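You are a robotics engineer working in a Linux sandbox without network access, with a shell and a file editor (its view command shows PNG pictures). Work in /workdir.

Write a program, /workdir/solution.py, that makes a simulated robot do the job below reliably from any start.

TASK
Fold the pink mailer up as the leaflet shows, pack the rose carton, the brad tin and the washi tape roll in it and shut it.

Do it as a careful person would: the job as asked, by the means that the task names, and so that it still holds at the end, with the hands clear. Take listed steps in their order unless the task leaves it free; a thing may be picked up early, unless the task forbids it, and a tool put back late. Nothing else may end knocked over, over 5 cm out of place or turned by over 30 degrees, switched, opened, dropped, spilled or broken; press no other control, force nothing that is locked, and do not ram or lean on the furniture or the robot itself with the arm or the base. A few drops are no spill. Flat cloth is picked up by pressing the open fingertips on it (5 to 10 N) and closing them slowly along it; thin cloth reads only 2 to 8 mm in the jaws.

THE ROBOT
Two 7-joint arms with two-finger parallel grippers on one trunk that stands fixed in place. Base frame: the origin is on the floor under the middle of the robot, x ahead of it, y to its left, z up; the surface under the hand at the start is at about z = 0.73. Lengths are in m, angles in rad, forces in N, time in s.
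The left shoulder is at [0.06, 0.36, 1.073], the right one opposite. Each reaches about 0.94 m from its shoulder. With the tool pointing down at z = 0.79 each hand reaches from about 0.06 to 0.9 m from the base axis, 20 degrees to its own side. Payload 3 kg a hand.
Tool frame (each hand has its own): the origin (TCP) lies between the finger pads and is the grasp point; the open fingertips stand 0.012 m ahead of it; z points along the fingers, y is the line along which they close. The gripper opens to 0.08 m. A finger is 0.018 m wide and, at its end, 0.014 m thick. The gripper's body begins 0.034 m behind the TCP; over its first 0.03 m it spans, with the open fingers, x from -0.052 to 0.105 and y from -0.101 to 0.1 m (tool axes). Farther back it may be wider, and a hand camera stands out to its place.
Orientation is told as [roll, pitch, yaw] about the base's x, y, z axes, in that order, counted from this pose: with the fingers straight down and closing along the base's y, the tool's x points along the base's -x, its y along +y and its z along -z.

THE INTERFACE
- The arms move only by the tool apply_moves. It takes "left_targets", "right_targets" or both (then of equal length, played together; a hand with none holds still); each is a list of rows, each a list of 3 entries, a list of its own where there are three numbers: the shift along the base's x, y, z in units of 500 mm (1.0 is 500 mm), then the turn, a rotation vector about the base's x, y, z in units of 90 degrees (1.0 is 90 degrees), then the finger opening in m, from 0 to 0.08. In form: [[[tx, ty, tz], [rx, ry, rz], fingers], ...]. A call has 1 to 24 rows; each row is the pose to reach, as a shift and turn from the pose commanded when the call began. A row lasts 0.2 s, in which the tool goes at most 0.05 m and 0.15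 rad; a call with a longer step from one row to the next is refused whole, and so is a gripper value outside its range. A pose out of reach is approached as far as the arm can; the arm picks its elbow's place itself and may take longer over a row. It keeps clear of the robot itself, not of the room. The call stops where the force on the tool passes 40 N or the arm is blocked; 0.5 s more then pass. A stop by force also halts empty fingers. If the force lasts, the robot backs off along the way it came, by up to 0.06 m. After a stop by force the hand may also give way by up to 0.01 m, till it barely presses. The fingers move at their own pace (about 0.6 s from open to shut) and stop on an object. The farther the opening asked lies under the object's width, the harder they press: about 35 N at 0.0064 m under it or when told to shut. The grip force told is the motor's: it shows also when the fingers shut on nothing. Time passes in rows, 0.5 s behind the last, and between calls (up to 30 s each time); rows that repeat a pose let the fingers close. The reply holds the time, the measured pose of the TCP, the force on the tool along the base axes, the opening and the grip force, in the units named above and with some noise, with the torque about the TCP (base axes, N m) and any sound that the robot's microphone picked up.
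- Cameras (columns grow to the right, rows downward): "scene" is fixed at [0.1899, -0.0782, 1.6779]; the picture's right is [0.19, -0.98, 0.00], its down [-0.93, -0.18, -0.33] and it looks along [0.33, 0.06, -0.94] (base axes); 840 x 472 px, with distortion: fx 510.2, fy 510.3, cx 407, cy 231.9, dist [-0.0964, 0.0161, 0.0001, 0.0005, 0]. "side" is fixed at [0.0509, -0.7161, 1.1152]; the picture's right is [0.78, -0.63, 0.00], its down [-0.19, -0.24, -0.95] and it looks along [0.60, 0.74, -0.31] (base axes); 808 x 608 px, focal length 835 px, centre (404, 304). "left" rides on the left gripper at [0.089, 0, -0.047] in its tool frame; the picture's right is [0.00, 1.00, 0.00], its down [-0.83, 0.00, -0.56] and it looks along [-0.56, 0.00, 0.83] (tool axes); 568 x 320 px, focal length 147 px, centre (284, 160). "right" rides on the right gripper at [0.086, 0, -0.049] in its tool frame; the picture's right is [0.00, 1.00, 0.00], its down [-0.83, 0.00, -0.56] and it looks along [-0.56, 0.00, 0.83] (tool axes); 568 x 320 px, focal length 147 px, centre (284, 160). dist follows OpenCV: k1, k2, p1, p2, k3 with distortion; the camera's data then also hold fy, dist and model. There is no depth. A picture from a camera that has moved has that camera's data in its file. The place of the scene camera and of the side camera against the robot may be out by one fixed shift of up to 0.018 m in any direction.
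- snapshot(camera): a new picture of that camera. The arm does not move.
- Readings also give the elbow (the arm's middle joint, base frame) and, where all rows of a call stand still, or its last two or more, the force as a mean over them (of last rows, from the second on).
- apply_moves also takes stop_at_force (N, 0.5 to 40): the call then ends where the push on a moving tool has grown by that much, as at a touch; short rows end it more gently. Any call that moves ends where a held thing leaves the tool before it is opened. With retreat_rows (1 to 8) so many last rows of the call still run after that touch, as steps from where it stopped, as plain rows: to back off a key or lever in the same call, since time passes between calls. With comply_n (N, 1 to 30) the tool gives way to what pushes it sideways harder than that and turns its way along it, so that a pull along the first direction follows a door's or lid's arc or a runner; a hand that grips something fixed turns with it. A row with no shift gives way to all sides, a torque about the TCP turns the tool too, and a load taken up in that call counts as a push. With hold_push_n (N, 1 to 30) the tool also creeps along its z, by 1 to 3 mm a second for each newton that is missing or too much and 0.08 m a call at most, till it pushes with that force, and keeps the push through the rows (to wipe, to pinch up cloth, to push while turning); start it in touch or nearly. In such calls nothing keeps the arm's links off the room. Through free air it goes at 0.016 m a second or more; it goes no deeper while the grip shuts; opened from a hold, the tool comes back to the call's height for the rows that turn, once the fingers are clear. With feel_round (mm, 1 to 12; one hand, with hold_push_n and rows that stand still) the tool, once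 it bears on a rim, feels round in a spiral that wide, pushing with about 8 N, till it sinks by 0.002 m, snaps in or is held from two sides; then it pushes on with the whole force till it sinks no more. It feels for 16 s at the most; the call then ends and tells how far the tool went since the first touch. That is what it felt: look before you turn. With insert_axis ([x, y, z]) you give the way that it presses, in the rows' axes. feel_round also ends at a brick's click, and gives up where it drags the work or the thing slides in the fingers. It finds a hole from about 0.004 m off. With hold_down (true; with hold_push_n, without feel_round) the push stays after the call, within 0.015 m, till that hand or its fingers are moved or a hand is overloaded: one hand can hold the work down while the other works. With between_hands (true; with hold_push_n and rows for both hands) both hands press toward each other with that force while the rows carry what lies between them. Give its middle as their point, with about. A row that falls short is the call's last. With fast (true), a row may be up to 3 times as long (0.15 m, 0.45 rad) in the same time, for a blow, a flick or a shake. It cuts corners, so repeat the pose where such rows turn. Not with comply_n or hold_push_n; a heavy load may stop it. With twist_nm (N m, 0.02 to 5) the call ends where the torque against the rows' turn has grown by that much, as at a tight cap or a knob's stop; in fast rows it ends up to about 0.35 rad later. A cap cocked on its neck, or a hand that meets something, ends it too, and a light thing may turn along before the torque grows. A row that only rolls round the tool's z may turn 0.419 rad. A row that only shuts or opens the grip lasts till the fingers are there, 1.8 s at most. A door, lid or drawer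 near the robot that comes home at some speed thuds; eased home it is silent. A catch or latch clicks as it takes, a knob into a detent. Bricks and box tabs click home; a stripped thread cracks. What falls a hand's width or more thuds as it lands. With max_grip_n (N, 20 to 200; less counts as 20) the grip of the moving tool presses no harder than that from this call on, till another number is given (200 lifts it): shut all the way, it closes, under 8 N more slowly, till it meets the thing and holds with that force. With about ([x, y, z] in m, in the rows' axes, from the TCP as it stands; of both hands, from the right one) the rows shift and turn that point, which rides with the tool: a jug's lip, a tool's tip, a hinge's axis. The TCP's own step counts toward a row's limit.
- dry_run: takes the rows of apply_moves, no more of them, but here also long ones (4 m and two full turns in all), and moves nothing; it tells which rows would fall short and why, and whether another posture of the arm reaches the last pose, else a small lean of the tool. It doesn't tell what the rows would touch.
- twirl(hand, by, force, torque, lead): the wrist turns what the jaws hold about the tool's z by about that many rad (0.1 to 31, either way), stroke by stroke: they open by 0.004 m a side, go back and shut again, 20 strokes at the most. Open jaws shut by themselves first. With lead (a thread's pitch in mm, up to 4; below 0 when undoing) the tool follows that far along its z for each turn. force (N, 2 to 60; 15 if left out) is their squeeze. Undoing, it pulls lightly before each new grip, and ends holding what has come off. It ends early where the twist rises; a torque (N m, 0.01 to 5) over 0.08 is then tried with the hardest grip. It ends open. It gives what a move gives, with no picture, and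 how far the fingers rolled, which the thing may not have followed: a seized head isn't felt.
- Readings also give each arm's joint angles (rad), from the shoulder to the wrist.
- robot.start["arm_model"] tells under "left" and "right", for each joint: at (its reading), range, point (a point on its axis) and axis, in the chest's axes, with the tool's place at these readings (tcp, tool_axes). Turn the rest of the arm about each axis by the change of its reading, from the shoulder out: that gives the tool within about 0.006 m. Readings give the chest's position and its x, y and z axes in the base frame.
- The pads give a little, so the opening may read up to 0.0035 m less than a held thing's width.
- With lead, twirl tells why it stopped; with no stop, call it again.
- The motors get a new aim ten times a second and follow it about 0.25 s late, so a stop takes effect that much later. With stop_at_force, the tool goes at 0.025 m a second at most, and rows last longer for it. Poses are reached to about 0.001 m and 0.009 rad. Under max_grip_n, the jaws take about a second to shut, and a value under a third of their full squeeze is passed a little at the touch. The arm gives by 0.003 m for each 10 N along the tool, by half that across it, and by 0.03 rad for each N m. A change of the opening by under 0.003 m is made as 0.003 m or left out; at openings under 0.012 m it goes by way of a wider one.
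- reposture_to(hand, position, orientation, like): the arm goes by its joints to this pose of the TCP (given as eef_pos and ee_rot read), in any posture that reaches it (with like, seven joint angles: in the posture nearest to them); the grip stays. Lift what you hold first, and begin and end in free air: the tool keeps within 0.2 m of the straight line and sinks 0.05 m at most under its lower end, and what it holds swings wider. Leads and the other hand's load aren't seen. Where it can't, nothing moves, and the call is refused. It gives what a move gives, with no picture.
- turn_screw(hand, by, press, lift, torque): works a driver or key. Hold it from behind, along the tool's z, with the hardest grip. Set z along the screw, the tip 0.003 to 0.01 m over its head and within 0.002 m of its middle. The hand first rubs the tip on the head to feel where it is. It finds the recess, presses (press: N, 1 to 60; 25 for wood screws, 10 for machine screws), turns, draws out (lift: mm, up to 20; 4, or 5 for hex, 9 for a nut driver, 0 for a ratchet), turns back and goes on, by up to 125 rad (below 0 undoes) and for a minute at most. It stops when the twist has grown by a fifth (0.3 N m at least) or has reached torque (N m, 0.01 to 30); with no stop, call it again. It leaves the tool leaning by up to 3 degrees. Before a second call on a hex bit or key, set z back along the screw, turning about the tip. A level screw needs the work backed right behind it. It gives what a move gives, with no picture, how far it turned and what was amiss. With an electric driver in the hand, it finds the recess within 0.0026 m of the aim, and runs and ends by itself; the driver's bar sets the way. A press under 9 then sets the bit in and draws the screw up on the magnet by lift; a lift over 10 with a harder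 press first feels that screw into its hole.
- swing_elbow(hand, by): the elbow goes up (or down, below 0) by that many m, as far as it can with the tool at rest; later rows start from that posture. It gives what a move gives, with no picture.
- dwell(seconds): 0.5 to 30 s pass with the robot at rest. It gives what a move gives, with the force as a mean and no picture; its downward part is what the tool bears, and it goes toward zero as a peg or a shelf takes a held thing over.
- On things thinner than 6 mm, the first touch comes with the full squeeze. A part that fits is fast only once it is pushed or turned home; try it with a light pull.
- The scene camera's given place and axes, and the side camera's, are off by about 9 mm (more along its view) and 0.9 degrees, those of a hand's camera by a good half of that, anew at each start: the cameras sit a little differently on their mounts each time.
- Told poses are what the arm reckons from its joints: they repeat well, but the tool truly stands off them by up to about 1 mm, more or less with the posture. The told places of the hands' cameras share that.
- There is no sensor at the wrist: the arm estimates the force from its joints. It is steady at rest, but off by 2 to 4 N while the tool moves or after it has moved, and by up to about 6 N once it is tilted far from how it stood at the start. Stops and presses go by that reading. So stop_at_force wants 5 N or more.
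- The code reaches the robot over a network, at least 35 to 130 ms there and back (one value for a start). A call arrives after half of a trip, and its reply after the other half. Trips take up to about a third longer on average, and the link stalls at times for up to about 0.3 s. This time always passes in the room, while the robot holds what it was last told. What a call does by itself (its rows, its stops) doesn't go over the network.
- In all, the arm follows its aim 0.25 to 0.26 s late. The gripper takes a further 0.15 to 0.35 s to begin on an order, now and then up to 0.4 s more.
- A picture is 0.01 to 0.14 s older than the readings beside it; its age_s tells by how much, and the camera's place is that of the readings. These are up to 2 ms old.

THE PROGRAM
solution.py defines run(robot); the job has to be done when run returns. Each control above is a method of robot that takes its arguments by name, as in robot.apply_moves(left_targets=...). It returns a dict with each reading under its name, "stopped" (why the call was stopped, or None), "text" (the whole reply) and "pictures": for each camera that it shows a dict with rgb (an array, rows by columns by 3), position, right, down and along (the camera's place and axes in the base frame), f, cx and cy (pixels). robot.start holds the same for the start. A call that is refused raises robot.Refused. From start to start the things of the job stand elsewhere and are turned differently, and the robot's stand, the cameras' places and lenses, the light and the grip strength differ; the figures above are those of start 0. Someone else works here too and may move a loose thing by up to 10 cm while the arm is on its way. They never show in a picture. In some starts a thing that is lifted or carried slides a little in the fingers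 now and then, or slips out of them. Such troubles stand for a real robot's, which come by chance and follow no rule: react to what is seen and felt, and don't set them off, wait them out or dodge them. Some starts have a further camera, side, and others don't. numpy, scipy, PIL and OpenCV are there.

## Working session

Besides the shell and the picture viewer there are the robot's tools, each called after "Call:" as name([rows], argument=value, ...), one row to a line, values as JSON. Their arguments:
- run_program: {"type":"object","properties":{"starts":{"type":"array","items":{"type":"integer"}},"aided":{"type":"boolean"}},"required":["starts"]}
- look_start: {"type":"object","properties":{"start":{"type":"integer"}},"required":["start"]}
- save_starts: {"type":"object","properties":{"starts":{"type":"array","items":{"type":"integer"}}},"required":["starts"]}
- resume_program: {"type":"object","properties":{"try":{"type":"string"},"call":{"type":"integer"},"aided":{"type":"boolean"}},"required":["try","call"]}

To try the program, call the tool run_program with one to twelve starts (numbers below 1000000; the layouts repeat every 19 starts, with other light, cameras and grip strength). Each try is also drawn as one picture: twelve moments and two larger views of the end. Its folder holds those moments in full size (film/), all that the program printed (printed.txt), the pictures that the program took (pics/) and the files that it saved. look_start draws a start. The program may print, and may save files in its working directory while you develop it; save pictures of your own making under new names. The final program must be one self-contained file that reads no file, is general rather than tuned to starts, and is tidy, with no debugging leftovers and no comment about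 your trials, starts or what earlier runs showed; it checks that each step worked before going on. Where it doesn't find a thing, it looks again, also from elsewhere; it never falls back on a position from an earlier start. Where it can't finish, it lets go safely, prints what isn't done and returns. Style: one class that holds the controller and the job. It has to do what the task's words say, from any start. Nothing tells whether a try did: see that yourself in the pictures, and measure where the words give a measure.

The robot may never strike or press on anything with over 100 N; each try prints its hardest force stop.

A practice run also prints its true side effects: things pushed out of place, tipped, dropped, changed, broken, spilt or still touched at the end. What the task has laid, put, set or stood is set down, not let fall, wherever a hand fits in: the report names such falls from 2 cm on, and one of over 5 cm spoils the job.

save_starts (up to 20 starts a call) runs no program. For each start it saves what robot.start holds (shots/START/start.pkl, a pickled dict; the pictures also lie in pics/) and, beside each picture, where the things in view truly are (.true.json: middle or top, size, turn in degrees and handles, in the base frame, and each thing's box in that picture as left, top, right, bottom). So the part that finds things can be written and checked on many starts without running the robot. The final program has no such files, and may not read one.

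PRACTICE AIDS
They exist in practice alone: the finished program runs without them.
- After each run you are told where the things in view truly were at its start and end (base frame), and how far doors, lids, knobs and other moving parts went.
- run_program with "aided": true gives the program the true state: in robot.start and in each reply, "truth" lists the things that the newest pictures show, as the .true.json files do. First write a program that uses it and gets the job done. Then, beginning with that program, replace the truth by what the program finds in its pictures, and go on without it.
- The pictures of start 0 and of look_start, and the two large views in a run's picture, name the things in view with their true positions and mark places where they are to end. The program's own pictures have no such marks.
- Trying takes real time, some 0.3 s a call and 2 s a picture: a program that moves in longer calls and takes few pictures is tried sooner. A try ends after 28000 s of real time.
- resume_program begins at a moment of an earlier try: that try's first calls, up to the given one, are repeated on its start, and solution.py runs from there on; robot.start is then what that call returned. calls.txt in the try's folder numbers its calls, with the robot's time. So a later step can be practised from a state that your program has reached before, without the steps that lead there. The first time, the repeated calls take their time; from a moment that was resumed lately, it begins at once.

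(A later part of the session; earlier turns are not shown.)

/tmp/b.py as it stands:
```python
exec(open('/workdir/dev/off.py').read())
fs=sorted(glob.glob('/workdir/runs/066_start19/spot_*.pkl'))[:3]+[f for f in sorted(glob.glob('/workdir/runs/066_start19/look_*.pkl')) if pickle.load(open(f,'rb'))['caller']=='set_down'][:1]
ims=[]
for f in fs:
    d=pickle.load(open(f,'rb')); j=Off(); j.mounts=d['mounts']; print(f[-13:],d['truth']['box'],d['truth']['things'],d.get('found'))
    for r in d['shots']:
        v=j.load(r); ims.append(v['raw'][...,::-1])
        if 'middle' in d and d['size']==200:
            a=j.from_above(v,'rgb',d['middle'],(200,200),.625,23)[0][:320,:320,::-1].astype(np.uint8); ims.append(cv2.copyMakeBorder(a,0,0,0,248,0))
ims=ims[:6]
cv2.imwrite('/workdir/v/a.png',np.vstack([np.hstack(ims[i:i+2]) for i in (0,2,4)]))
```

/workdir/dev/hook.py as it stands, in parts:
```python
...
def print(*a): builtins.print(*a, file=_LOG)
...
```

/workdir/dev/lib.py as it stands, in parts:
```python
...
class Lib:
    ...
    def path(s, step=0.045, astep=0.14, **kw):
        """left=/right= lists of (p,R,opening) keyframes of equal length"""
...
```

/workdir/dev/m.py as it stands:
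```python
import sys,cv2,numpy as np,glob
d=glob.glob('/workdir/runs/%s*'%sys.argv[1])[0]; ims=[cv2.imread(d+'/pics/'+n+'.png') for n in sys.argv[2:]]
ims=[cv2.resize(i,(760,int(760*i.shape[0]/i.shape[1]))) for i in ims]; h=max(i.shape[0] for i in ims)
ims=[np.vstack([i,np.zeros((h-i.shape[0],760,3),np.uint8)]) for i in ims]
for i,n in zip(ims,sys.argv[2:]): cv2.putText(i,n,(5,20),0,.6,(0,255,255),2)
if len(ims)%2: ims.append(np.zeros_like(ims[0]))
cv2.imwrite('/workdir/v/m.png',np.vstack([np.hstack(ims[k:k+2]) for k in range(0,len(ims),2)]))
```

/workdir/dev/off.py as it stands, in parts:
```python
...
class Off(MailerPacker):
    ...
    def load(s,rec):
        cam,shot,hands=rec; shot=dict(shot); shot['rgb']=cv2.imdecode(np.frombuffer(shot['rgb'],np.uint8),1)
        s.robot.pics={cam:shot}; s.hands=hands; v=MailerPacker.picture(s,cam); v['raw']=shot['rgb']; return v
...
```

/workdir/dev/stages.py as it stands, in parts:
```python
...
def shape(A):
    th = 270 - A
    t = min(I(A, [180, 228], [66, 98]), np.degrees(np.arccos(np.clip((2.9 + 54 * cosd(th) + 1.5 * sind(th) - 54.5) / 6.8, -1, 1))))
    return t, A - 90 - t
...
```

```bash
cd /workdir; for s in 160 162; do echo "#### $s"; awk '/fold the wings|fold_wings/{f=1} f' runs/077_start$s/log.txt | head -50 | cut -c1-260; done; echo; grep -n "flatten_wing" runs/077_*/log.txt | grep "force \[" | cut -c1-140
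```

```text
#### 160
== #579 t=834 fold the wings
   #595 STOP stopped in row 7 (right hand): the held thing left the tool; the commanded pose is now the measured one [flatten_wing:1404 _fine:1749]
   #598 force [37. 20.] [flatten_wing:1411 _fine:1749]
  #607 t=901 fold_wings 0.6s q=0.81  [ 434. -179.  -77.]  moved [-30.5 -10.2  13. ] err [0.1 0.8 0.2] | lid -42 tuc 1 Lwin 6 Rwin 34 | 
== #607 t=901 fold the wings
   #623 STOP stopped in row 8 (right hand): the held thing left the tool; the commanded pose is now the measured one [flatten_wing:1404 _fine:1749]
   #626 STOP stopped in row 9 (left hand): the force on the tool passed its limit at 47 N (the readings are from after the stop); the commanded pose is now the mea [flatten_wing:1411 _fine:1749]
While trying to fold the wings: stopped in row 9 (left hand): the force on the tool passed its limit at 47 N (the readings are from after the stop); the commanded pose is now the measured one
   peek trouble #629 [-16.1  -4.8   9.8] 8 lid -32 Lwin 31 Rwin 22 [ 0. -2.  4.] [ 5. -1.  9.]
  #641 t=971 recover 0.5s q=0.78  [ 410. -191.  -55.]  moved [-24.1 -12.8  21.8] err [0.7 0.4 0.3] | lid -36 Lwin 5 Rwin 25 | 
== #645 t=976 fold the wings
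   #650 LIMIT left j5 0.01 [fold_wings:1420 _fine:1749]
   #661 LIMIT left j5 0.01 [flatten_wing:1404 _fine:1749]
   #662 LIMIT left j5 0.04 [flatten_wing:1409 _fine:1749]
   #663 LIMIT left j5 0.05 [flatten_wing:1411 _fine:1749]
   #664 LIMIT left j5 0.02 [fold_wings:1427]
  #672 t=1052 fold_wings 0.5s q=0.78  [ 410. -191.  -56.]  moved [-0.7 -0.4 -1.3] err [1.1 0.7 0.6] | lid -37 tuc 1 Lwin 93 Rwin 104 | Rwin 104-9
== #672 t=1052 crease the tuck
   #675 LIMIT left j5 0.01 [_crease:1754 crease_tuck:1472 pin_box:1441 swing_to:342]
   #676 LIMIT left j5 0.01 [_crease:1754 crease_tuck:1472 pin_box:1441 swing_to:353]
  #679 t=1066 pin_box 0.3s q=0.70  [ 410. -191.  -56.]  moved [-1.1 -0.7 -0.6] err [ 0.2 -1.3  0.5] |  | 
   #680 LIMIT left j5 0.07 [pin_box:1443 pin_down:798 _fine:1749]
   #681 LIMIT left j5 0.07 [pin_box:1443 pin_down:799 press_down:287 creep:277]
   #682 LIMIT left j5 0.08 [pin_box:1443 pin_down:799 press_down:287 creep:277]
   #683 LIMIT left j5 0.08 [pin_box:1443 pin_down:799 press_down:287 creep:277]
   #684 LIMIT left j5 0.08 [pin_box:1443 pin_down:799 press_down:287 creep:277]
   #685 LIMIT left j5 0.08 [pin_box:1443 pin_down:799 press_down:287 creep:277]
   #686 LIMIT left j5 0.08 [_crease:1754 crease_tuck:1473 _fine:1749]
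   #687 LIMIT left j5 0.08 [crease_tuck:1474 pinch:827 _fine:1749]
   #688 LIMIT left j5 0.08 [_crease:1754 crease_tuck:1477 _fine:1749]
   #689 LIMIT left j5 0.08 [_crease:1754 crease_tuck:1477 _fine:1749]
   #690 LIMIT left j5 0.06 [crease_tuck:1478 unpin_box:1446 _fine:1749]
   #691 LIMIT left j5 0.09 [crease_tuck:1478 unpin_box:1447 _fine:1749]
   #692 LIMIT left j5 0.00 [crease_tuck:1478 unpin_box:1448 _fine:1749]
   #693 LIMIT left j2 0.00 [_crease:1754 crease_tuck:1480 stand_back:790]
  #700 t=1102 crease_tuck 0.5s q=0.70  [ 409. -190.  -56.]  moved [-1.2  2.3 -0.5] err [ 0.6 -1.5  0.4] | lid -28 tuc 42 Lwin 92 Rwin 104 | Lwin 92-5 Ltop 95-5 Linn 84+6
== #700 t=1102 shut the lid
   #703 LIMIT left j5 0.00 [shut_lid:1511 tuck_in:1498 pin_box:1441 swing_to:342]
   #704 LIMIT left j5 0.01 [shut_lid:1511 tuck_in:1498 pin_box:1441 swing_to:353]
  #707 t=1116 pin_box 0.3s q=0.72  [ 409. -190.  -56.]  moved [-0.6  1.5 -0.4] err [ 0.4 -0.9  1.4] |  | lid -28+7 Lwin 92-5 Ltop 95-5 Linn 84+6
   #708 LIMIT left j5 0.09 [pin_box:1443 pin_down:798 _fine:1749]
   #709 LIMIT left j5 0.09 [pin_box:1443 pin_down:799 press_down:287 creep:277]
   #710 LIMIT left j5 0.09 [pin_box:1443 pin_down:799 press_down:287 creep:277]
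   #711 LIMIT left j5 0.09 [pin_box:1443 pin_down:799 press_down:287 creep:277]
   #712 LIMIT left j5 0.10 [pin_box:1443 pin_down:799 press_down:287 creep:277]
   #713 LIMIT left j5 0.10 [pin_box:1443 pin_down:799 press_down:287 creep:277]
   #714 LIMIT left j5 0.10 [shut_lid:1511 tuck_in:1499 _fine:1749]
   #715 LIMIT left j5 0.10 [shut_lid:1511 tuck_in:1500 _fine:1749]
   peek tuck_in:1500 #717 [-0.4  0.9 -1.4] 0 lid 44 tuc 42 Lwin 92 Rwin 103 [-0. -4. 15.] [ 2.  2. -0.]
   #718 LIMIT left j5 0.10 [shut_lid:1511 tuck_in:1501 _fine:1749]
#### 162
== #562 t=775 fold the wings
   #578 STOP stopped in row 8 (right hand): the held thing left the tool; the commanded pose is now the measured one [flatten_wing:1404 _fine:1749]
   #581 STOP stopped in row 6 (left hand): the force on the tool passed its limit at 45 N (the readings are from after the stop); the commanded pose is now the mea [flatten_wing:1411 _fine:1749]
While trying to fold the wings: stopped in row 6 (left hand): the force on the tool passed its limit at 45 N (the readings are from after the stop); the commanded pose is now the measured one
   peek trouble #584 [-0.9 -8.8 11.7] 0 lid -34 Lwin -8 Rwin 32 [-4.  0.  1.] [ 2. -5.  2.]
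  #596 t=844 recover 0.6s q=0.72  [461. -81. -75.]  moved [ -4.9 -15.8  14.7] err [0.9 0.3 0.2] | Lwin -4 Rwin 29 | 
== #600 t=848 fold the wings
   #612 STOP stopped in row 16 (right hand): the force on the tool passed its limit at 40 N (the readings are from after the stop); the commanded pose is now the m [flatten_wing:1404 _fine:1749]
While trying to fold the wings: stopped in row 16 (right hand): the force on the tool passed its limit at 40 N (the readings are from after the stop); the commanded pose is now the measured one
   peek trouble #615 [ 2.1 -1.3  0.8] 0 lid -35 Rwin 36 [ 0. -1. -1.] [ 1. -0.  1.]
  #627 t=891 recover 0.5s q=0.69  [464. -79. -73.]  moved [2.1 1.7 1.8] err [ 0.8 -0.  -0.4] | lid -36 Lwin -1 Rwin 36 | 
== #631 t=895 fold the wings
  #658 t=957 fold_wings 2.5s q=0.67  [463. -80. -73.]  moved [-1.8 -1.   0.4] err [ 1.2  0.3 -0.3] | lid -36 tuc 1 Lwin 92 Rwin 104 | 
== #658 t=957 crease the tuck
  #665 t=971 pin_box 1.6s q=0.61  [463. -80. -73.]  moved [-1.2 -0.3  0.3] err [ 1.5  0.7 -0.5] |  | 
  #684 t=1003 crease_tuck 2.5s q=0.68  [463. -79. -74.]  moved [-1.5  0.3 -0.5] err [ 0.7 -0.5  0.1] | lid -30 tuc 42 Lwin 92 Rwin 103 | Ltop 95-5
== #684 t=1003 shut the lid
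  #691 t=1016 pin_box 1.7s q=0.57  [463. -79. -74.]  moved [-0.7  0.5 -0.1] err [ 0.8  0.  -0.2] |  | Ltop 95-5 Linn 84+6
   peek tuck_in:1500 #701 [-1.8 -0.   0.2] 0 lid 44 tuc 42 Lwin 97 Rwin 103 [-1. -3. 15.] [-0. -0.  3.]
   peek tuck_in:1501 #704 [-1.8 -0.   0.2] 0 lid 43 tuc 41 Lwin 96 Rwin 103 [-0. -3. 15.] [-0.  1.  4.]
   peek wedge #707 [-1.8 -0.   0.2] 0 lid 48 tuc 66 Lwin 98 Rwin 103 [ 0. -2. 15.] [-2.  1.  5.]
   peek wedge #710 [-1.8 -0.   0.2] 0 lid 52 tuc 83 Lwin 98 Rwin 103 [ 0. -3. 15.] [-3. -1.  6.]
   peek wedge #713 [-1.8 -0.   0.2] 0 lid 56 tuc 111 Lwin 98 Rwin 103 [ 0. -2. 15.] [-3. -4.  5.]
   peek tuck_in:1504 #716 [-1.8 -0.   0.2] 0 lid 70 tuc 107 Lwin 98 Rwin 103 [-1. -2. 16.] [-3. -2.  4.]
   peek tuck_in:1505 #719 [-1.8 -0.   0.2] 0 lid 74 tuc 101 Lwin 96 Rwin 103 [-2. -3. 16.] [ 1. -2.  3.]
   peek tuck_in:1507 #725 [3.2 2.  0.2] 0 lid 81 tuc 97 Lwin 92 Rwin 103 [-0. -1. -2.] [-2. -2.  3.]
   #727 force [ 2. 32.] [shut_lid:1516 press_down:287 creep:277]
   #728 force [ 2. 38.] [shut_lid:1516 press_down:287 creep:277]
   #729 STOP stopped in row 1 (right hand): the force on the tool passed its limit at 40 N (the readings are from after the stop); the commanded pose is now the me [shut_lid:1516 press_down:287 creep:277]
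While trying to shut the lid: stopped in row 1 (right hand): the force on the tool passed its limit at 40 N (the readings are from after the stop); the commanded pose is now the measured one
   peek trouble #732 [2.2 2.  0.2] 0 lid 81 tuc 97 Lwin 92 Rwin 103 [-1. -0. -2.] [-0. -0.  8.]
  #744 t=1073 recover 2.8s q=0.58  [456. -75. -69.]  moved [-7.8  4.   5.2] err [ 0.5 -0.6  0. ] | Lwin 92 Rwin 103 | Ltop 95-5 Linn 84+6
== #748 t=1079 shut the lid
   #753 force [ 1. 32.] [shut_lid:1516 press_down:287 creep:277]
   #754 force [ 1. 38.] [shut_lid:1516 press_down:287 creep:277]
   #755 STOP stopped in row 1 (right hand): the force on the tool passed its limit at 44 N (the readings are from after the stop); the commanded pose is now the me [shut_lid:1516 press_down:287 creep:277]
While trying to shut the lid: stopped in row 1 (right hand): the force on the tool passed its limit at 44 N (the readings are from after the stop); the commanded pose is now the measured one
   peek trouble #758 [-1.5  0.6  1. ] 0 lid 81 tuc 97 Lwin 92 Rwin 103 [0. 0. 1.] [ 0. -1.  8.]
  #770 t=1103 recover 2.5s q=0.62  [447. -76. -67.]  moved [-9.5 -0.4  2. ] err [ 0.9 -0.4  0.1] | Lwin 92 Rwin 103 | Ltop 95-5 Linn 84+6
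== #774 t=1109 shut the lid
   #779 force [ 0. 30.] [shut_lid:1516 press_down:287 creep:277]
   #780 force [ 0. 36.] [shut_lid:1516 press_down:287 creep:277]
   #781 STOP stopped in row 1 (right hand): the force on the tool passed its limit at 42 N (the readings are from after the stop); the commanded pose is now the me [shut_lid:1516 press_down:287 creep:277]
While trying to shut the lid: stopped in row 1 (right hand): the force on the tool passed its limit at 42 N (the readings are from after the stop); the commanded pose is now the measured one
   peek trouble #784 [-1.9  0.4  0.9] 0 lid 81 tuc 97 Lwin 92 Rwin 103 [-0. -0.  0.] [ 0. -1.  8.]
  #796 t=1133 recover 2.5s q=0.57  [440. -76. -63.]  moved [-7.9  0.4  3.9] err [ 0.9  0.3 -0.9] | Lwin 92 Rwin 103 | Ltop 95-5 Linn 84+6
== #800 t=1139 shut the lid
   #805 force [ 2. 29.] [shut_lid:1516 press_down:287 creep:277]
   #806 force [ 2. 35.] [shut_lid:1516 press_down:287 creep:277]
   #807 STOP stopped in row 1 (right hand): the force on the tool passed its limit at 42 N (the readings are from after the stop); the commanded pose is now the me [shut_lid:1516 press_down:287 creep:277]

runs/077_start160/log.txt:86:   #598 force [37. 20.] [flatten_wing:1411 _fine:1749]
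runs/077_start167/log.txt:65:   #478 force [26. 20.] [flatten_wing:1409 _fine:1749]
```

```bash
cd /workdir; ls runs/077_start167; ls runs/077_start167/pics | tail -60 | tr '\n' ' '; cat /tmp/m.py; sed -n 465,482p runs/077_start167/calls.txt | cut -c1-250
```

```text
calls.txt
film
film.png
find_0018.pkl
log.txt
look_0026.pkl
look_0038.pkl
look_0045.pkl
look_0077.pkl
look_0082.pkl
look_0114.pkl
look_0127.pkl
look_0147.pkl
look_0152.pkl
look_0160.pkl
look_0174.pkl
look_0183.pkl
look_0191.pkl
look_0205.pkl
look_0210.pkl
look_0226.pkl
look_0235.pkl
look_0243.pkl
look_0259.pkl
look_0264.pkl
look_0275.pkl
look_0315.pkl
look_0320.pkl
look_0328.pkl
look_0360.pkl
look_0365.pkl
look_0389.pkl
look_0405.pkl
look_0420.pkl
look_0433.pkl
look_0448.pkl
look_0461.pkl
look_0494.pkl
look_0525.pkl
look_0532.pkl
look_0554.pkl
look_0561.pkl
look_0611.pkl
pics
printed.txt
solution.py
spot_0373.pkl
spot_0379.pkl
spot_0402.pkl
spot_0411.pkl
spot_0430.pkl
spot_0439.pkl
spot_0458.pkl
state_0018_turn_the_blank.pkl
state_0038_raise_the_front_wall.pkl
state_0077_raise_the_back_wall.pkl
state_0147_fold_the_right_ears_in.pkl
state_0174_fold_the_left_ears_in.pkl
state_0205_raise_the_left_wall.pkl
state_0226_raise_the_right_wall.pkl
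state_0259_roll_the_right_wall_in.pkl
state_0315_roll_the_left_wall_in.pkl
state_0360_set_the_box_out.pkl
state_0368_pack_the_rose_carton.pkl
state_0405_pack_the_brad_tin.pkl
state_0433_pack_the_washi_tape_roll.pkl
state_0461_fold_the_wings.pkl
state_0498_fold_the_wings.pkl
state_0525_crease_the_tuck.pkl
state_0554_shut_the_lid.pkl
562_right.json 562_right.png 563_scene.json 563_scene.png 568_left.json 568_left.png 569_right.json 569_right.png 570_scene.json 570_scene.png 590_left.json 590_left.png 591_right.json 591_right.png 592_scene.json 592_scene.png 597_left.json 597_left.png 598_right.json 598_right.png 599_scene.json 599_scene.png 609_scene.json 609_scene.png 610_left.json 610_left.png 612_scene.json 612_scene.png 613_left.json 613_left.png 615_scene.json 615_scene.png 616_left.json 616_left.png 618_scene.json 618_scene.png 619_left.json 619_left.png 621_scene.json 621_scene.png 622_left.json 622_left.png 624_scene.json 624_scene.png 625_left.json 625_left.png 627_scene.json 627_scene.png 628_left.json 628_left.png 633_scene.json 633_scene.png 634_left.json 634_left.png 647_left.json 647_left.png 648_right.json 648_right.png 649_scene.json 649_scene.png import sys,cv2,numpy as np
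D=sys.argv[1]; names=sys.argv[2:]
ims=[]
for n in names:
    im=cv2.imread('/workdir/runs/%s/pics/%s.png'%(D,n))
    if 'scene' in n:
        im=cv2.resize(im,(568,320))
    else:
        h,w=im.shape[:2]; im=cv2.resize(im[h//2-110:h//2+70,w//2-160:w//2+160],(568,320),interpolation=cv2.INTER_CUBIC)
    cv2.putText(im,n,(5,20),0,.7,(255,255,255),2); ims.append(im)
while len(ims)%3: ims.append(ims[0]*0)
cv2.imwrite('/tmp/w.png',np.vstack([np.hstack(ims[i:i+3]) for i in range(0,len(ims),3)]))
465 691.9 s apply_moves
466 693.3 s apply_moves
467 694.6 s apply_moves
468 697.2 s reposture_to
469 698.6 s apply_moves
470 700.0 s apply_moves
471 702.1 s apply_moves
472 707.0 s apply_moves
473 711.8 s apply_moves
474 715.1 s apply_moves
475 717.9 s apply_moves
476 722.8 s apply_moves
477 728.0 s apply_moves
478 731.3 s apply_moves
479 732.9 s apply_moves
480 733.1 s snapshot
481 733.3 s snapshot
482 733.4 s snapshot
```

```bash
cd /workdir; for s in 160 161 162 163 164 165 166 167 168 169 170 171; do echo "## $s"; cut -c1-150 runs/074_start$s/printed.txt; done; grep -l "fold the flaps: " runs/*/printed.txt runs/*/log.txt 2>/dev/null | tr '\n' ' '; echo; grep -h "flatten_wing" runs/0[5-7]*/log.txt | grep -v LIMIT | cut -c1-200 | tail -40
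```

```text
## 160
While trying to roll the left wall in: the mailer is not seen as expected
Not done: could not shut the lid
## 161
While trying to pack the brad tin: the jaws did not close on the brad tin
The mailer is folded, packed and shut.
## 162
While trying to turn the blank: stopped in row 13 (right hand): the force on the tool passed its limit at 43 N (the readings are from after the stop);
The mailer is folded, packed and shut.
## 163
The mailer is folded, packed and shut.
## 164
The mailer is folded, packed and shut.
## 165
The mailer is folded, packed and shut.
## 166
While trying to pack the washi tape roll: the jaws did not close on the washi tape roll
The mailer is folded, packed and shut.
## 167
While trying to raise the back wall: stopped in row 8 (left hand): the force on the tool passed its limit at 40 N (the readings are from after the sto
The mailer is folded, packed and shut.
## 168
While trying to raise the back wall: stopped in row 16 (right hand): the force on the tool passed its limit at 40 N (the readings are from after the s
The mailer is folded, packed and shut.
## 169
The mailer is folded, packed and shut.
## 170
While trying to raise the back wall: the lid did not stay up
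While trying to raise the back wall: an arm fell short of its aim
The mailer is folded, packed and shut.
## 171
The mailer is folded, packed and shut.
runs/065_start16/log.txt runs/070_start40/log.txt runs/071_start100/log.txt runs/071_start109/log.txt runs/071_start116/log.txt runs/071_start117/log.txt 
   #512 flatten_wing:1387 [-0.3  0.8  0.7  2.   0.9  0.8 -1.7] [-0.6  0.7  0.5  2.1  0.9  1.2 -1.9]
   #513 flatten_wing:1393 [-0.3  0.8  0.7  2.   0.9  0.8 -1.7] [-0.5  0.7  0.6  2.1  0.9  1.1 -1.9]
   #514 flatten_wing:1395 [-0.2  0.8  0.7  2.   0.9  0.8 -1.7] [-0.5  0.7  0.6  2.1  1.   1.1 -1.9]
   #515 flatten_wing:1387 [ 0.4  0.5  0.4  2.2  1.1 -0.1 -0.8] [-0.5  0.7  0.6  2.1  1.   1.1 -1.9]
   #516 flatten_wing:1387 [-0.4  0.9  0.8  2.   0.9  0.8 -1.8] [-0.5  0.7  0.6  2.1  1.   1.1 -1.9]
   #517 flatten_wing:1393 [-0.4  0.9  0.8  2.   1.   0.7 -1.8] [-0.5  0.7  0.6  2.1  1.   1.1 -1.9]
   #518 flatten_wing:1395 [-0.3  1.   0.8  1.9  1.   0.7 -1.8] [-0.5  0.7  0.6  2.1  1.   1.1 -1.9]
   #463 flatten_wing:1387 [-0.   0.9  0.7  1.8  1.   0.7 -1.6] [-0.7  0.3  0.9  2.5  1.3  0.2 -1.5]
   #464 flatten_wing:1387 [-0.   0.9  0.7  1.8  1.   0.7 -1.6] [-0.9  0.8  0.7  2.   0.5  1.3 -1.8]
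   #465 flatten_wing:1393 [-0.   0.9  0.7  1.8  1.   0.7 -1.6] [-0.9  0.8  0.7  2.1  0.6  1.2 -1.8]
   #466 flatten_wing:1395 [-0.   0.9  0.7  1.8  1.   0.7 -1.6] [-0.9  0.8  0.7  2.1  0.6  1.1 -1.8]
   #467 flatten_wing:1387 [ 1.   0.6 -0.1  2.   0.9  0.  -0.3] [-0.9  0.8  0.7  2.1  0.6  1.1 -1.8]
   #468 flatten_wing:1387 [-0.2  0.9  0.8  1.9  1.1  0.7 -1.8] [-0.9  0.8  0.7  2.1  0.6  1.1 -1.8]
   #469 flatten_wing:1393 [-0.1  1.   0.8  1.8  1.1  0.7 -1.8] [-0.9  0.8  0.7  2.1  0.6  1.1 -1.8]
   #470 flatten_wing:1395 [-0.   1.   0.8  1.7  1.1  0.7 -1.7] [-0.9  0.8  0.7  2.1  0.6  1.1 -1.8]
   #484 flatten_wing:1387 [-0.2  0.9  0.7  1.9  0.9  0.9 -1.6] [-0.4  0.4  0.8  2.4  1.2 -0.  -1.2]
   #485 flatten_wing:1387 [-0.2  0.9  0.7  1.9  0.9  0.9 -1.6] [-0.7  0.9  0.7  2.   0.7  1.1 -1.8]
   #486 flatten_wing:1393 [-0.2  0.9  0.7  1.9  0.9  0.9 -1.6] [-0.7  0.8  0.8  2.   0.7  1.  -1.8]
   #487 flatten_wing:1395 [-0.2  0.9  0.7  1.9  0.9  0.9 -1.6] [-0.6  0.9  0.8  2.   0.8  1.  -1.8]
   #488 flatten_wing:1387 [ 0.4  0.5  0.3  2.2  1.  -0.  -0.7] [-0.6  0.9  0.8  2.   0.8  1.  -1.8]
   #489 flatten_wing:1387 [-0.4  0.9  0.7  1.9  0.9  0.9 -1.8] [-0.6  0.9  0.8  2.   0.8  1.  -1.8]
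   #490 flatten_wing:1393 [-0.3  0.9  0.8  1.9  1.   0.8 -1.7] [-0.6  0.9  0.8  2.   0.8  1.  -1.8]
   #491 flatten_wing:1395 [-0.3  1.   0.8  1.8  1.   0.8 -1.7] [-0.6  0.9  0.8  2.   0.8  1.  -1.8]
   #545 flatten_wing:1387 [-0.3  0.8  0.7  2.   0.9  0.9 -1.7] [-0.   0.3  0.5  2.4  1.6  0.  -1.5]
   #546 flatten_wing:1387 [-0.3  0.8  0.7  2.   0.8  0.9 -1.7] [-0.4  0.7  0.4  2.1  1.   1.2 -2. ]
   #547 flatten_wing:1393 [-0.3  0.8  0.7  2.   0.8  0.9 -1.7] [-0.3  0.6  0.4  2.1  1.1  1.1 -2. ]
   #548 flatten_wing:1395 [-0.3  0.8  0.7  2.   0.8  0.9 -1.7] [-0.3  0.7  0.5  2.1  1.1  1.1 -1.9]
   #549 flatten_wing:1387 [ 0.2  0.5  0.6  2.3  1.2 -0.1 -0.9] [-0.3  0.7  0.5  2.1  1.1  1.1 -1.9]
   #550 flatten_wing:1387 [-0.5  0.9  0.8  2.   0.9  0.9 -1.8] [-0.3  0.7  0.5  2.1  1.1  1.1 -1.9]
   #551 flatten_wing:1393 [-0.5  0.9  0.8  2.   0.9  0.8 -1.8] [-0.3  0.7  0.5  2.1  1.1  1.1 -1.9]
   #552 flatten_wing:1395 [-0.4  0.9  0.8  2.   0.9  0.8 -1.8] [-0.3  0.7  0.5  2.1  1.1  1.1 -1.9]
   #595 STOP stopped in row 7 (right hand): the held thing left the tool; the commanded pose is now the measured one [flatten_wing:1404 _fine:1749]
   #598 force [37. 20.] [flatten_wing:1411 _fine:1749]
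   #623 STOP stopped in row 8 (right hand): the held thing left the tool; the commanded pose is now the measured one [flatten_wing:1404 _fine:1749]
   #626 STOP stopped in row 9 (left hand): the force on the tool passed its limit at 47 N (the readings are from after the stop); the commanded pose is now the mea [flatten_wing:1411 _fine:1749]
   #578 STOP stopped in row 8 (right hand): the held thing left the tool; the commanded pose is now the measured one [flatten_wing:1404 _fine:1749]
   #581 STOP stopped in row 6 (left hand): the force on the tool passed its limit at 45 N (the readings are from after the stop); the commanded pose is now the mea [flatten_wing:1411 _fine:1749]
   #612 STOP stopped in row 16 (right hand): the force on the tool passed its limit at 40 N (the readings are from after the stop); the commanded pose is now the m [flatten_wing:1404 _fine:1749]
   #478 force [26. 20.] [flatten_wing:1409 _fine:1749]
   #479 STOP stopped in row 6 (left hand): the force on the tool passed its limit at 44 N (the readings are from after the stop); the commanded pose is now the mea [flatten_wing:1411 _fine:1749]
```

```bash
cd /workdir; python3 - <<'E'
import json,glob,os
for f in sorted(glob.glob('runs/077_start167/pics/*.json'))[-75:]:
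    d=json.load(open(f)); print(os.path.basename(f), {k:d[k] for k in d if k in('clock','age_s','time')}, end=' | ')
E
cat dev/b.py | head -80
```

```text
408_left.json {'age_s': 0.072} | 409_scene.json {'age_s': 0.073} | 413_left.json {'age_s': 0.072} | 414_left.json {'age_s': 0.087} | 415_scene.json {'age_s': 0.064} | 423_left.json {'age_s': 0.08} | 424_right.json {'age_s': 0.094} | 425_scene.json {'age_s': 0.094} | 436_left.json {'age_s': 0.066} | 437_left.json {'age_s': 0.081} | 438_scene.json {'age_s': 0.092} | 439_left.json {'age_s': 0.091} | 440_right.json {'age_s': 0.082} | 441_scene.json {'age_s': 0.072} | 445_left.json {'age_s': 0.066} | 446_left.json {'age_s': 0.085} | 447_scene.json {'age_s': 0.076} | 454_left.json {'age_s': 0.079} | 455_right.json {'age_s': 0.07} | 456_scene.json {'age_s': 0.069} | 464_left.json {'age_s': 0.078} | 465_left.json {'age_s': 0.083} | 466_scene.json {'age_s': 0.084} | 467_left.json {'age_s': 0.093} | 468_right.json {'age_s': 0.094} | 469_scene.json {'age_s': 0.083} | 473_left.json {'age_s': 0.078} | 474_left.json {'age_s': 0.067} | 475_scene.json {'age_s': 0.067} | 482_left.json {'age_s': 0.089} | 483_right.json {'age_s': 0.077} | 484_scene.json {'age_s': 0.077} | 492_left.json {'age_s': 0.085} | 493_left.json {'age_s': 0.084} | 494_scene.json {'age_s': 0.075} | 495_left.json {'age_s': 0.084} | 496_right.json {'age_s': 0.085} | 497_scene.json {'age_s': 0.084} | 517_scene.json {'age_s': 0.07} | 518_left.json {'age_s': 0.079} | 519_right.json {'age_s': 0.073} | 529_left.json {'age_s': 0.068} | 530_right.json {'age_s': 0.092} | 531_scene.json {'age_s': 0.092} | 561_left.json {'age_s': 0.077} | 562_right.json {'age_s': 0.068} | 563_scene.json {'age_s': 0.091} | 568_left.json {'age_s': 0.066} | 569_right.json {'age_s': 0.081} | 570_scene.json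 {'age_s': 0.09} | 590_left.json {'age_s': 0.078} | 591_right.json {'age_s': 0.065} | 592_scene.json {'age_s': 0.065} | 597_left.json {'age_s': 0.084} | 598_right.json {'age_s': 0.085} | 599_scene.json {'age_s': 0.084} | 609_scene.json {'age_s': 0.079} | 610_left.json {'age_s': 0.088} | 612_scene.json {'age_s': 0.078} | 613_left.json {'age_s': 0.087} | 615_scene.json {'age_s': 0.065} | 616_left.json {'age_s': 0.074} | 618_scene.json {'age_s': 0.066} | 619_left.json {'age_s': 0.085} | 621_scene.json {'age_s': 0.066} | 622_left.json {'age_s': 0.075} | 624_scene.json {'age_s': 0.079} | 625_left.json {'age_s': 0.078} | 627_scene.json {'age_s': 0.082} | 628_left.json {'age_s': 0.091} | 633_scene.json {'age_s': 0.078} | 634_left.json {'age_s': 0.086} | 647_left.json {'age_s': 0.08} | 648_right.json {'age_s': 0.091} | 649_scene.json {'age_s': 0.08} | """python3 dev/b.py [final | aided override norecover until=... state=GLOB[,GLOB] extra=FILE]"""
import sys, glob, base64, pickle, zlib, json, os
import numpy as np
src=''.join(open(f).read()+('\n' if i<6 else '') for i,f in enumerate(sorted(glob.glob('/workdir/src/[1-7]*.py'))))
src=src.replace('\n\n\n\nclass','\n\n\nclass').replace('\n\n\n    # ---','\n\n    # ---')
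if sys.argv[1:]!=['final']:
    D={}
    for a in sys.argv[1:]:
        k,_,v=a.partition('='); D[k]=v or True
    if 'state' in D:
        S=[]
        for g in D['state'].split(','):
            for f in sorted(glob.glob('/workdir/runs/'+g)):
                st=pickle.load(open(f,'rb')); d=os.path.dirname(f); n=d.split('start')[-1]
                if st.get('obstacles') is not None and len(st['obstacles'])==2: st['obstacles']=(st['obstacles'][0],st['obstacles'][1][0,0],0)
                key=json.load(open(sorted(glob.glob('/workdir/runs/*_start%s/pics/*_scene.json'%n))[0]))['position']
                print('resume at',f[14:]); S.append((key,base64.b64encode(zlib.compress(pickle.dumps(st))).decode()))
        D['state']=S
    src+='\n\nDEV = %r\n'%D+open('/workdir/dev/hook.py').read()
    if 'extra' in D: src+='\n'+open('/workdir/'+D['extra']).read()
open('/workdir/solution.py','w').write(src)
compile(src,'solution.py','exec')
```

```bash
cd /workdir; python3 - <<'E'
import cv2,numpy as np
D='runs/077_start167/pics/'
a=cv2.imread(D+'517_scene.png'); a=cv2.resize(a,None,fx=1.35,fy=1.35,interpolation=cv2.INTER_CUBIC)
l=cv2.imread(D+'518_left.png'); r=cv2.imread(D+'519_right.png')
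b=np.hstack([l,r]); a=cv2.resize(a,(b.shape[1],a.shape[0]*b.shape[1]//a.shape[1]))
cv2.imwrite('/tmp/w.png',np.vstack([a,b]))
E
for f in runs/065_start16/log.txt runs/070_start40/log.txt runs/071_start100/log.txt runs/071_start109/log.txt runs/071_start116/log.txt runs/071_start117/log.txt; do grep -H "fold the flaps: " $f | cut -c1-170; done
```

```text
runs/065_start16/log.txt:fold the flaps: the jaws did not close on the card
runs/065_start16/log.txt:fold the flaps: the jaws did not close on the card
runs/065_start16/log.txt:fold the flaps: the jaws did not close on the card
runs/065_start16/log.txt:fold the flaps: the jaws did not close on the card
runs/065_start16/log.txt:fold the flaps: the jaws did not close on the card
runs/070_start40/log.txt:While trying to fold the flaps: stopped in row 17 (right hand): the force on the tool passed its limit at 40 N (the readings are from after the s
runs/071_start100/log.txt:While trying to fold the flaps: stopped in row 8 (left hand): the force on the tool passed its limit at 44 N (the readings are from after the st
runs/071_start109/log.txt:While trying to fold the flaps: stopped in row 9 (left hand): the force on the tool passed its limit at 43 N (the readings are from after the st
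runs/071_start116/log.txt:While trying to fold the flaps: stopped in row 4 (left hand): the force on the tool passed its limit at 43 N (the readings are from after the st
runs/071_start117/log.txt:While trying to fold the flaps: an arm fell short of its aim
```

View /tmp/w.png

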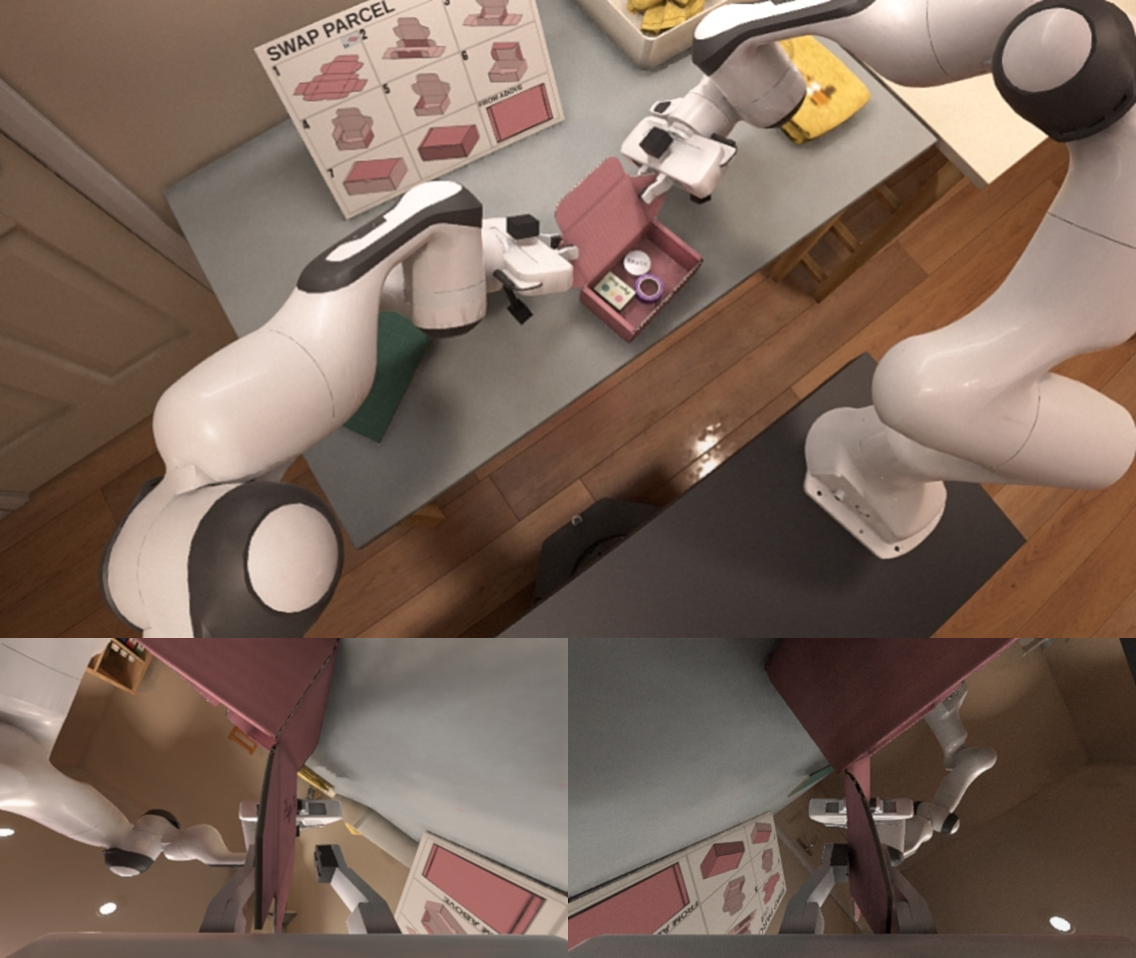

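```bash
cd /workdir; for v in 4 5 6 7 8; do echo "-- v$v"; grep -n -A1 "def at_edge" src_v$v/6_shut.py | tail -1; done; diff src_v7/6_shut.py src_v8/6_shut.py | head -120
```

```text
-- v4
139-            return over_wing(73.5 + 42 * cos(angle) + gap, 42 * sin(angle) - interp(angle, (47, 90), (5, 10)), 46)
-- v5
148-            return over_wing(73.5 + 42 * cos(angle) + gap, 42 * sin(angle) - interp(angle, (47, 90), (5, 10)), 46)
-- v6
162-            return over_wing(73.5 + 42 * cos(angle) + gap, 42 * sin(angle) - interp(angle, (47, 90), (5, 10)), 46)
-- v7
183-            return over_wing(73.5 + 42 * cos(angle) + gap, 42 * sin(angle) - interp(angle, (47, 90), (5, 10)), 46)
-- v8
184-            return over_wing(73.5 + 42 * cos(angle) + gap, 42 * sin(angle) - interp(angle, (47, 90), (5, 10)), 46)
46c46,47
<             grips = [(wrap(place[2] + turn - self.box[2] + 45, 180) - 45, size) for turn, size in ((90, width), (0, length))]
---
>             grips = [(wrap(place[2] + turn - self.box[2] + 53, 180) - 53, size)
>                      for turn, size in ((90, width), (0, length))]
104,105c105,106
<         self.go('left', [self.holding(name, place, high + floor) for place, floor in ((over, 5.5), (goal, 5), (goal, 3.7))],
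<                 step=4)
---
>         slide = (over, 5.5), (goal, 5), (goal, 3.7)
>         self.go('left', [self.holding(name, place, high + floor) for place, floor in slide], step=4)
212,213c213,215
<                 go(side, -35, [by_wing(a) for a in sweep(wings[side], 75, 9) + [62, 49, 36]] + jaws(by_wing(36), 15, 25, 25)
<                    + [drawn_back(by_wing(36, 25), 36), at_edge(35, 22)], step=20, turn_step=4.6)
---
>                 bending = [by_wing(a) for a in sweep(wings[side], 75, 9) + [62, 49, 36]]
>                 leaving = jaws(by_wing(36), 15, 25, 25) + [drawn_back(by_wing(36, 25), 36), at_edge(35, 22)]
>                 go(side, -35, bending + leaving, step=20, turn_step=4.6)
249c251,252
<             return self.on_lid(lid, touching((x, along + interp(lid, (-32, 0), (94, 84)), -1.5 - gap), axes, (0, 14, 12), 0))
---
>             point = x, along + interp(lid, (-32, 0), (94, 84)), -1.5 - gap
>             return self.on_lid(lid, touching(point, axes, (0, 14, 12), 0))
```

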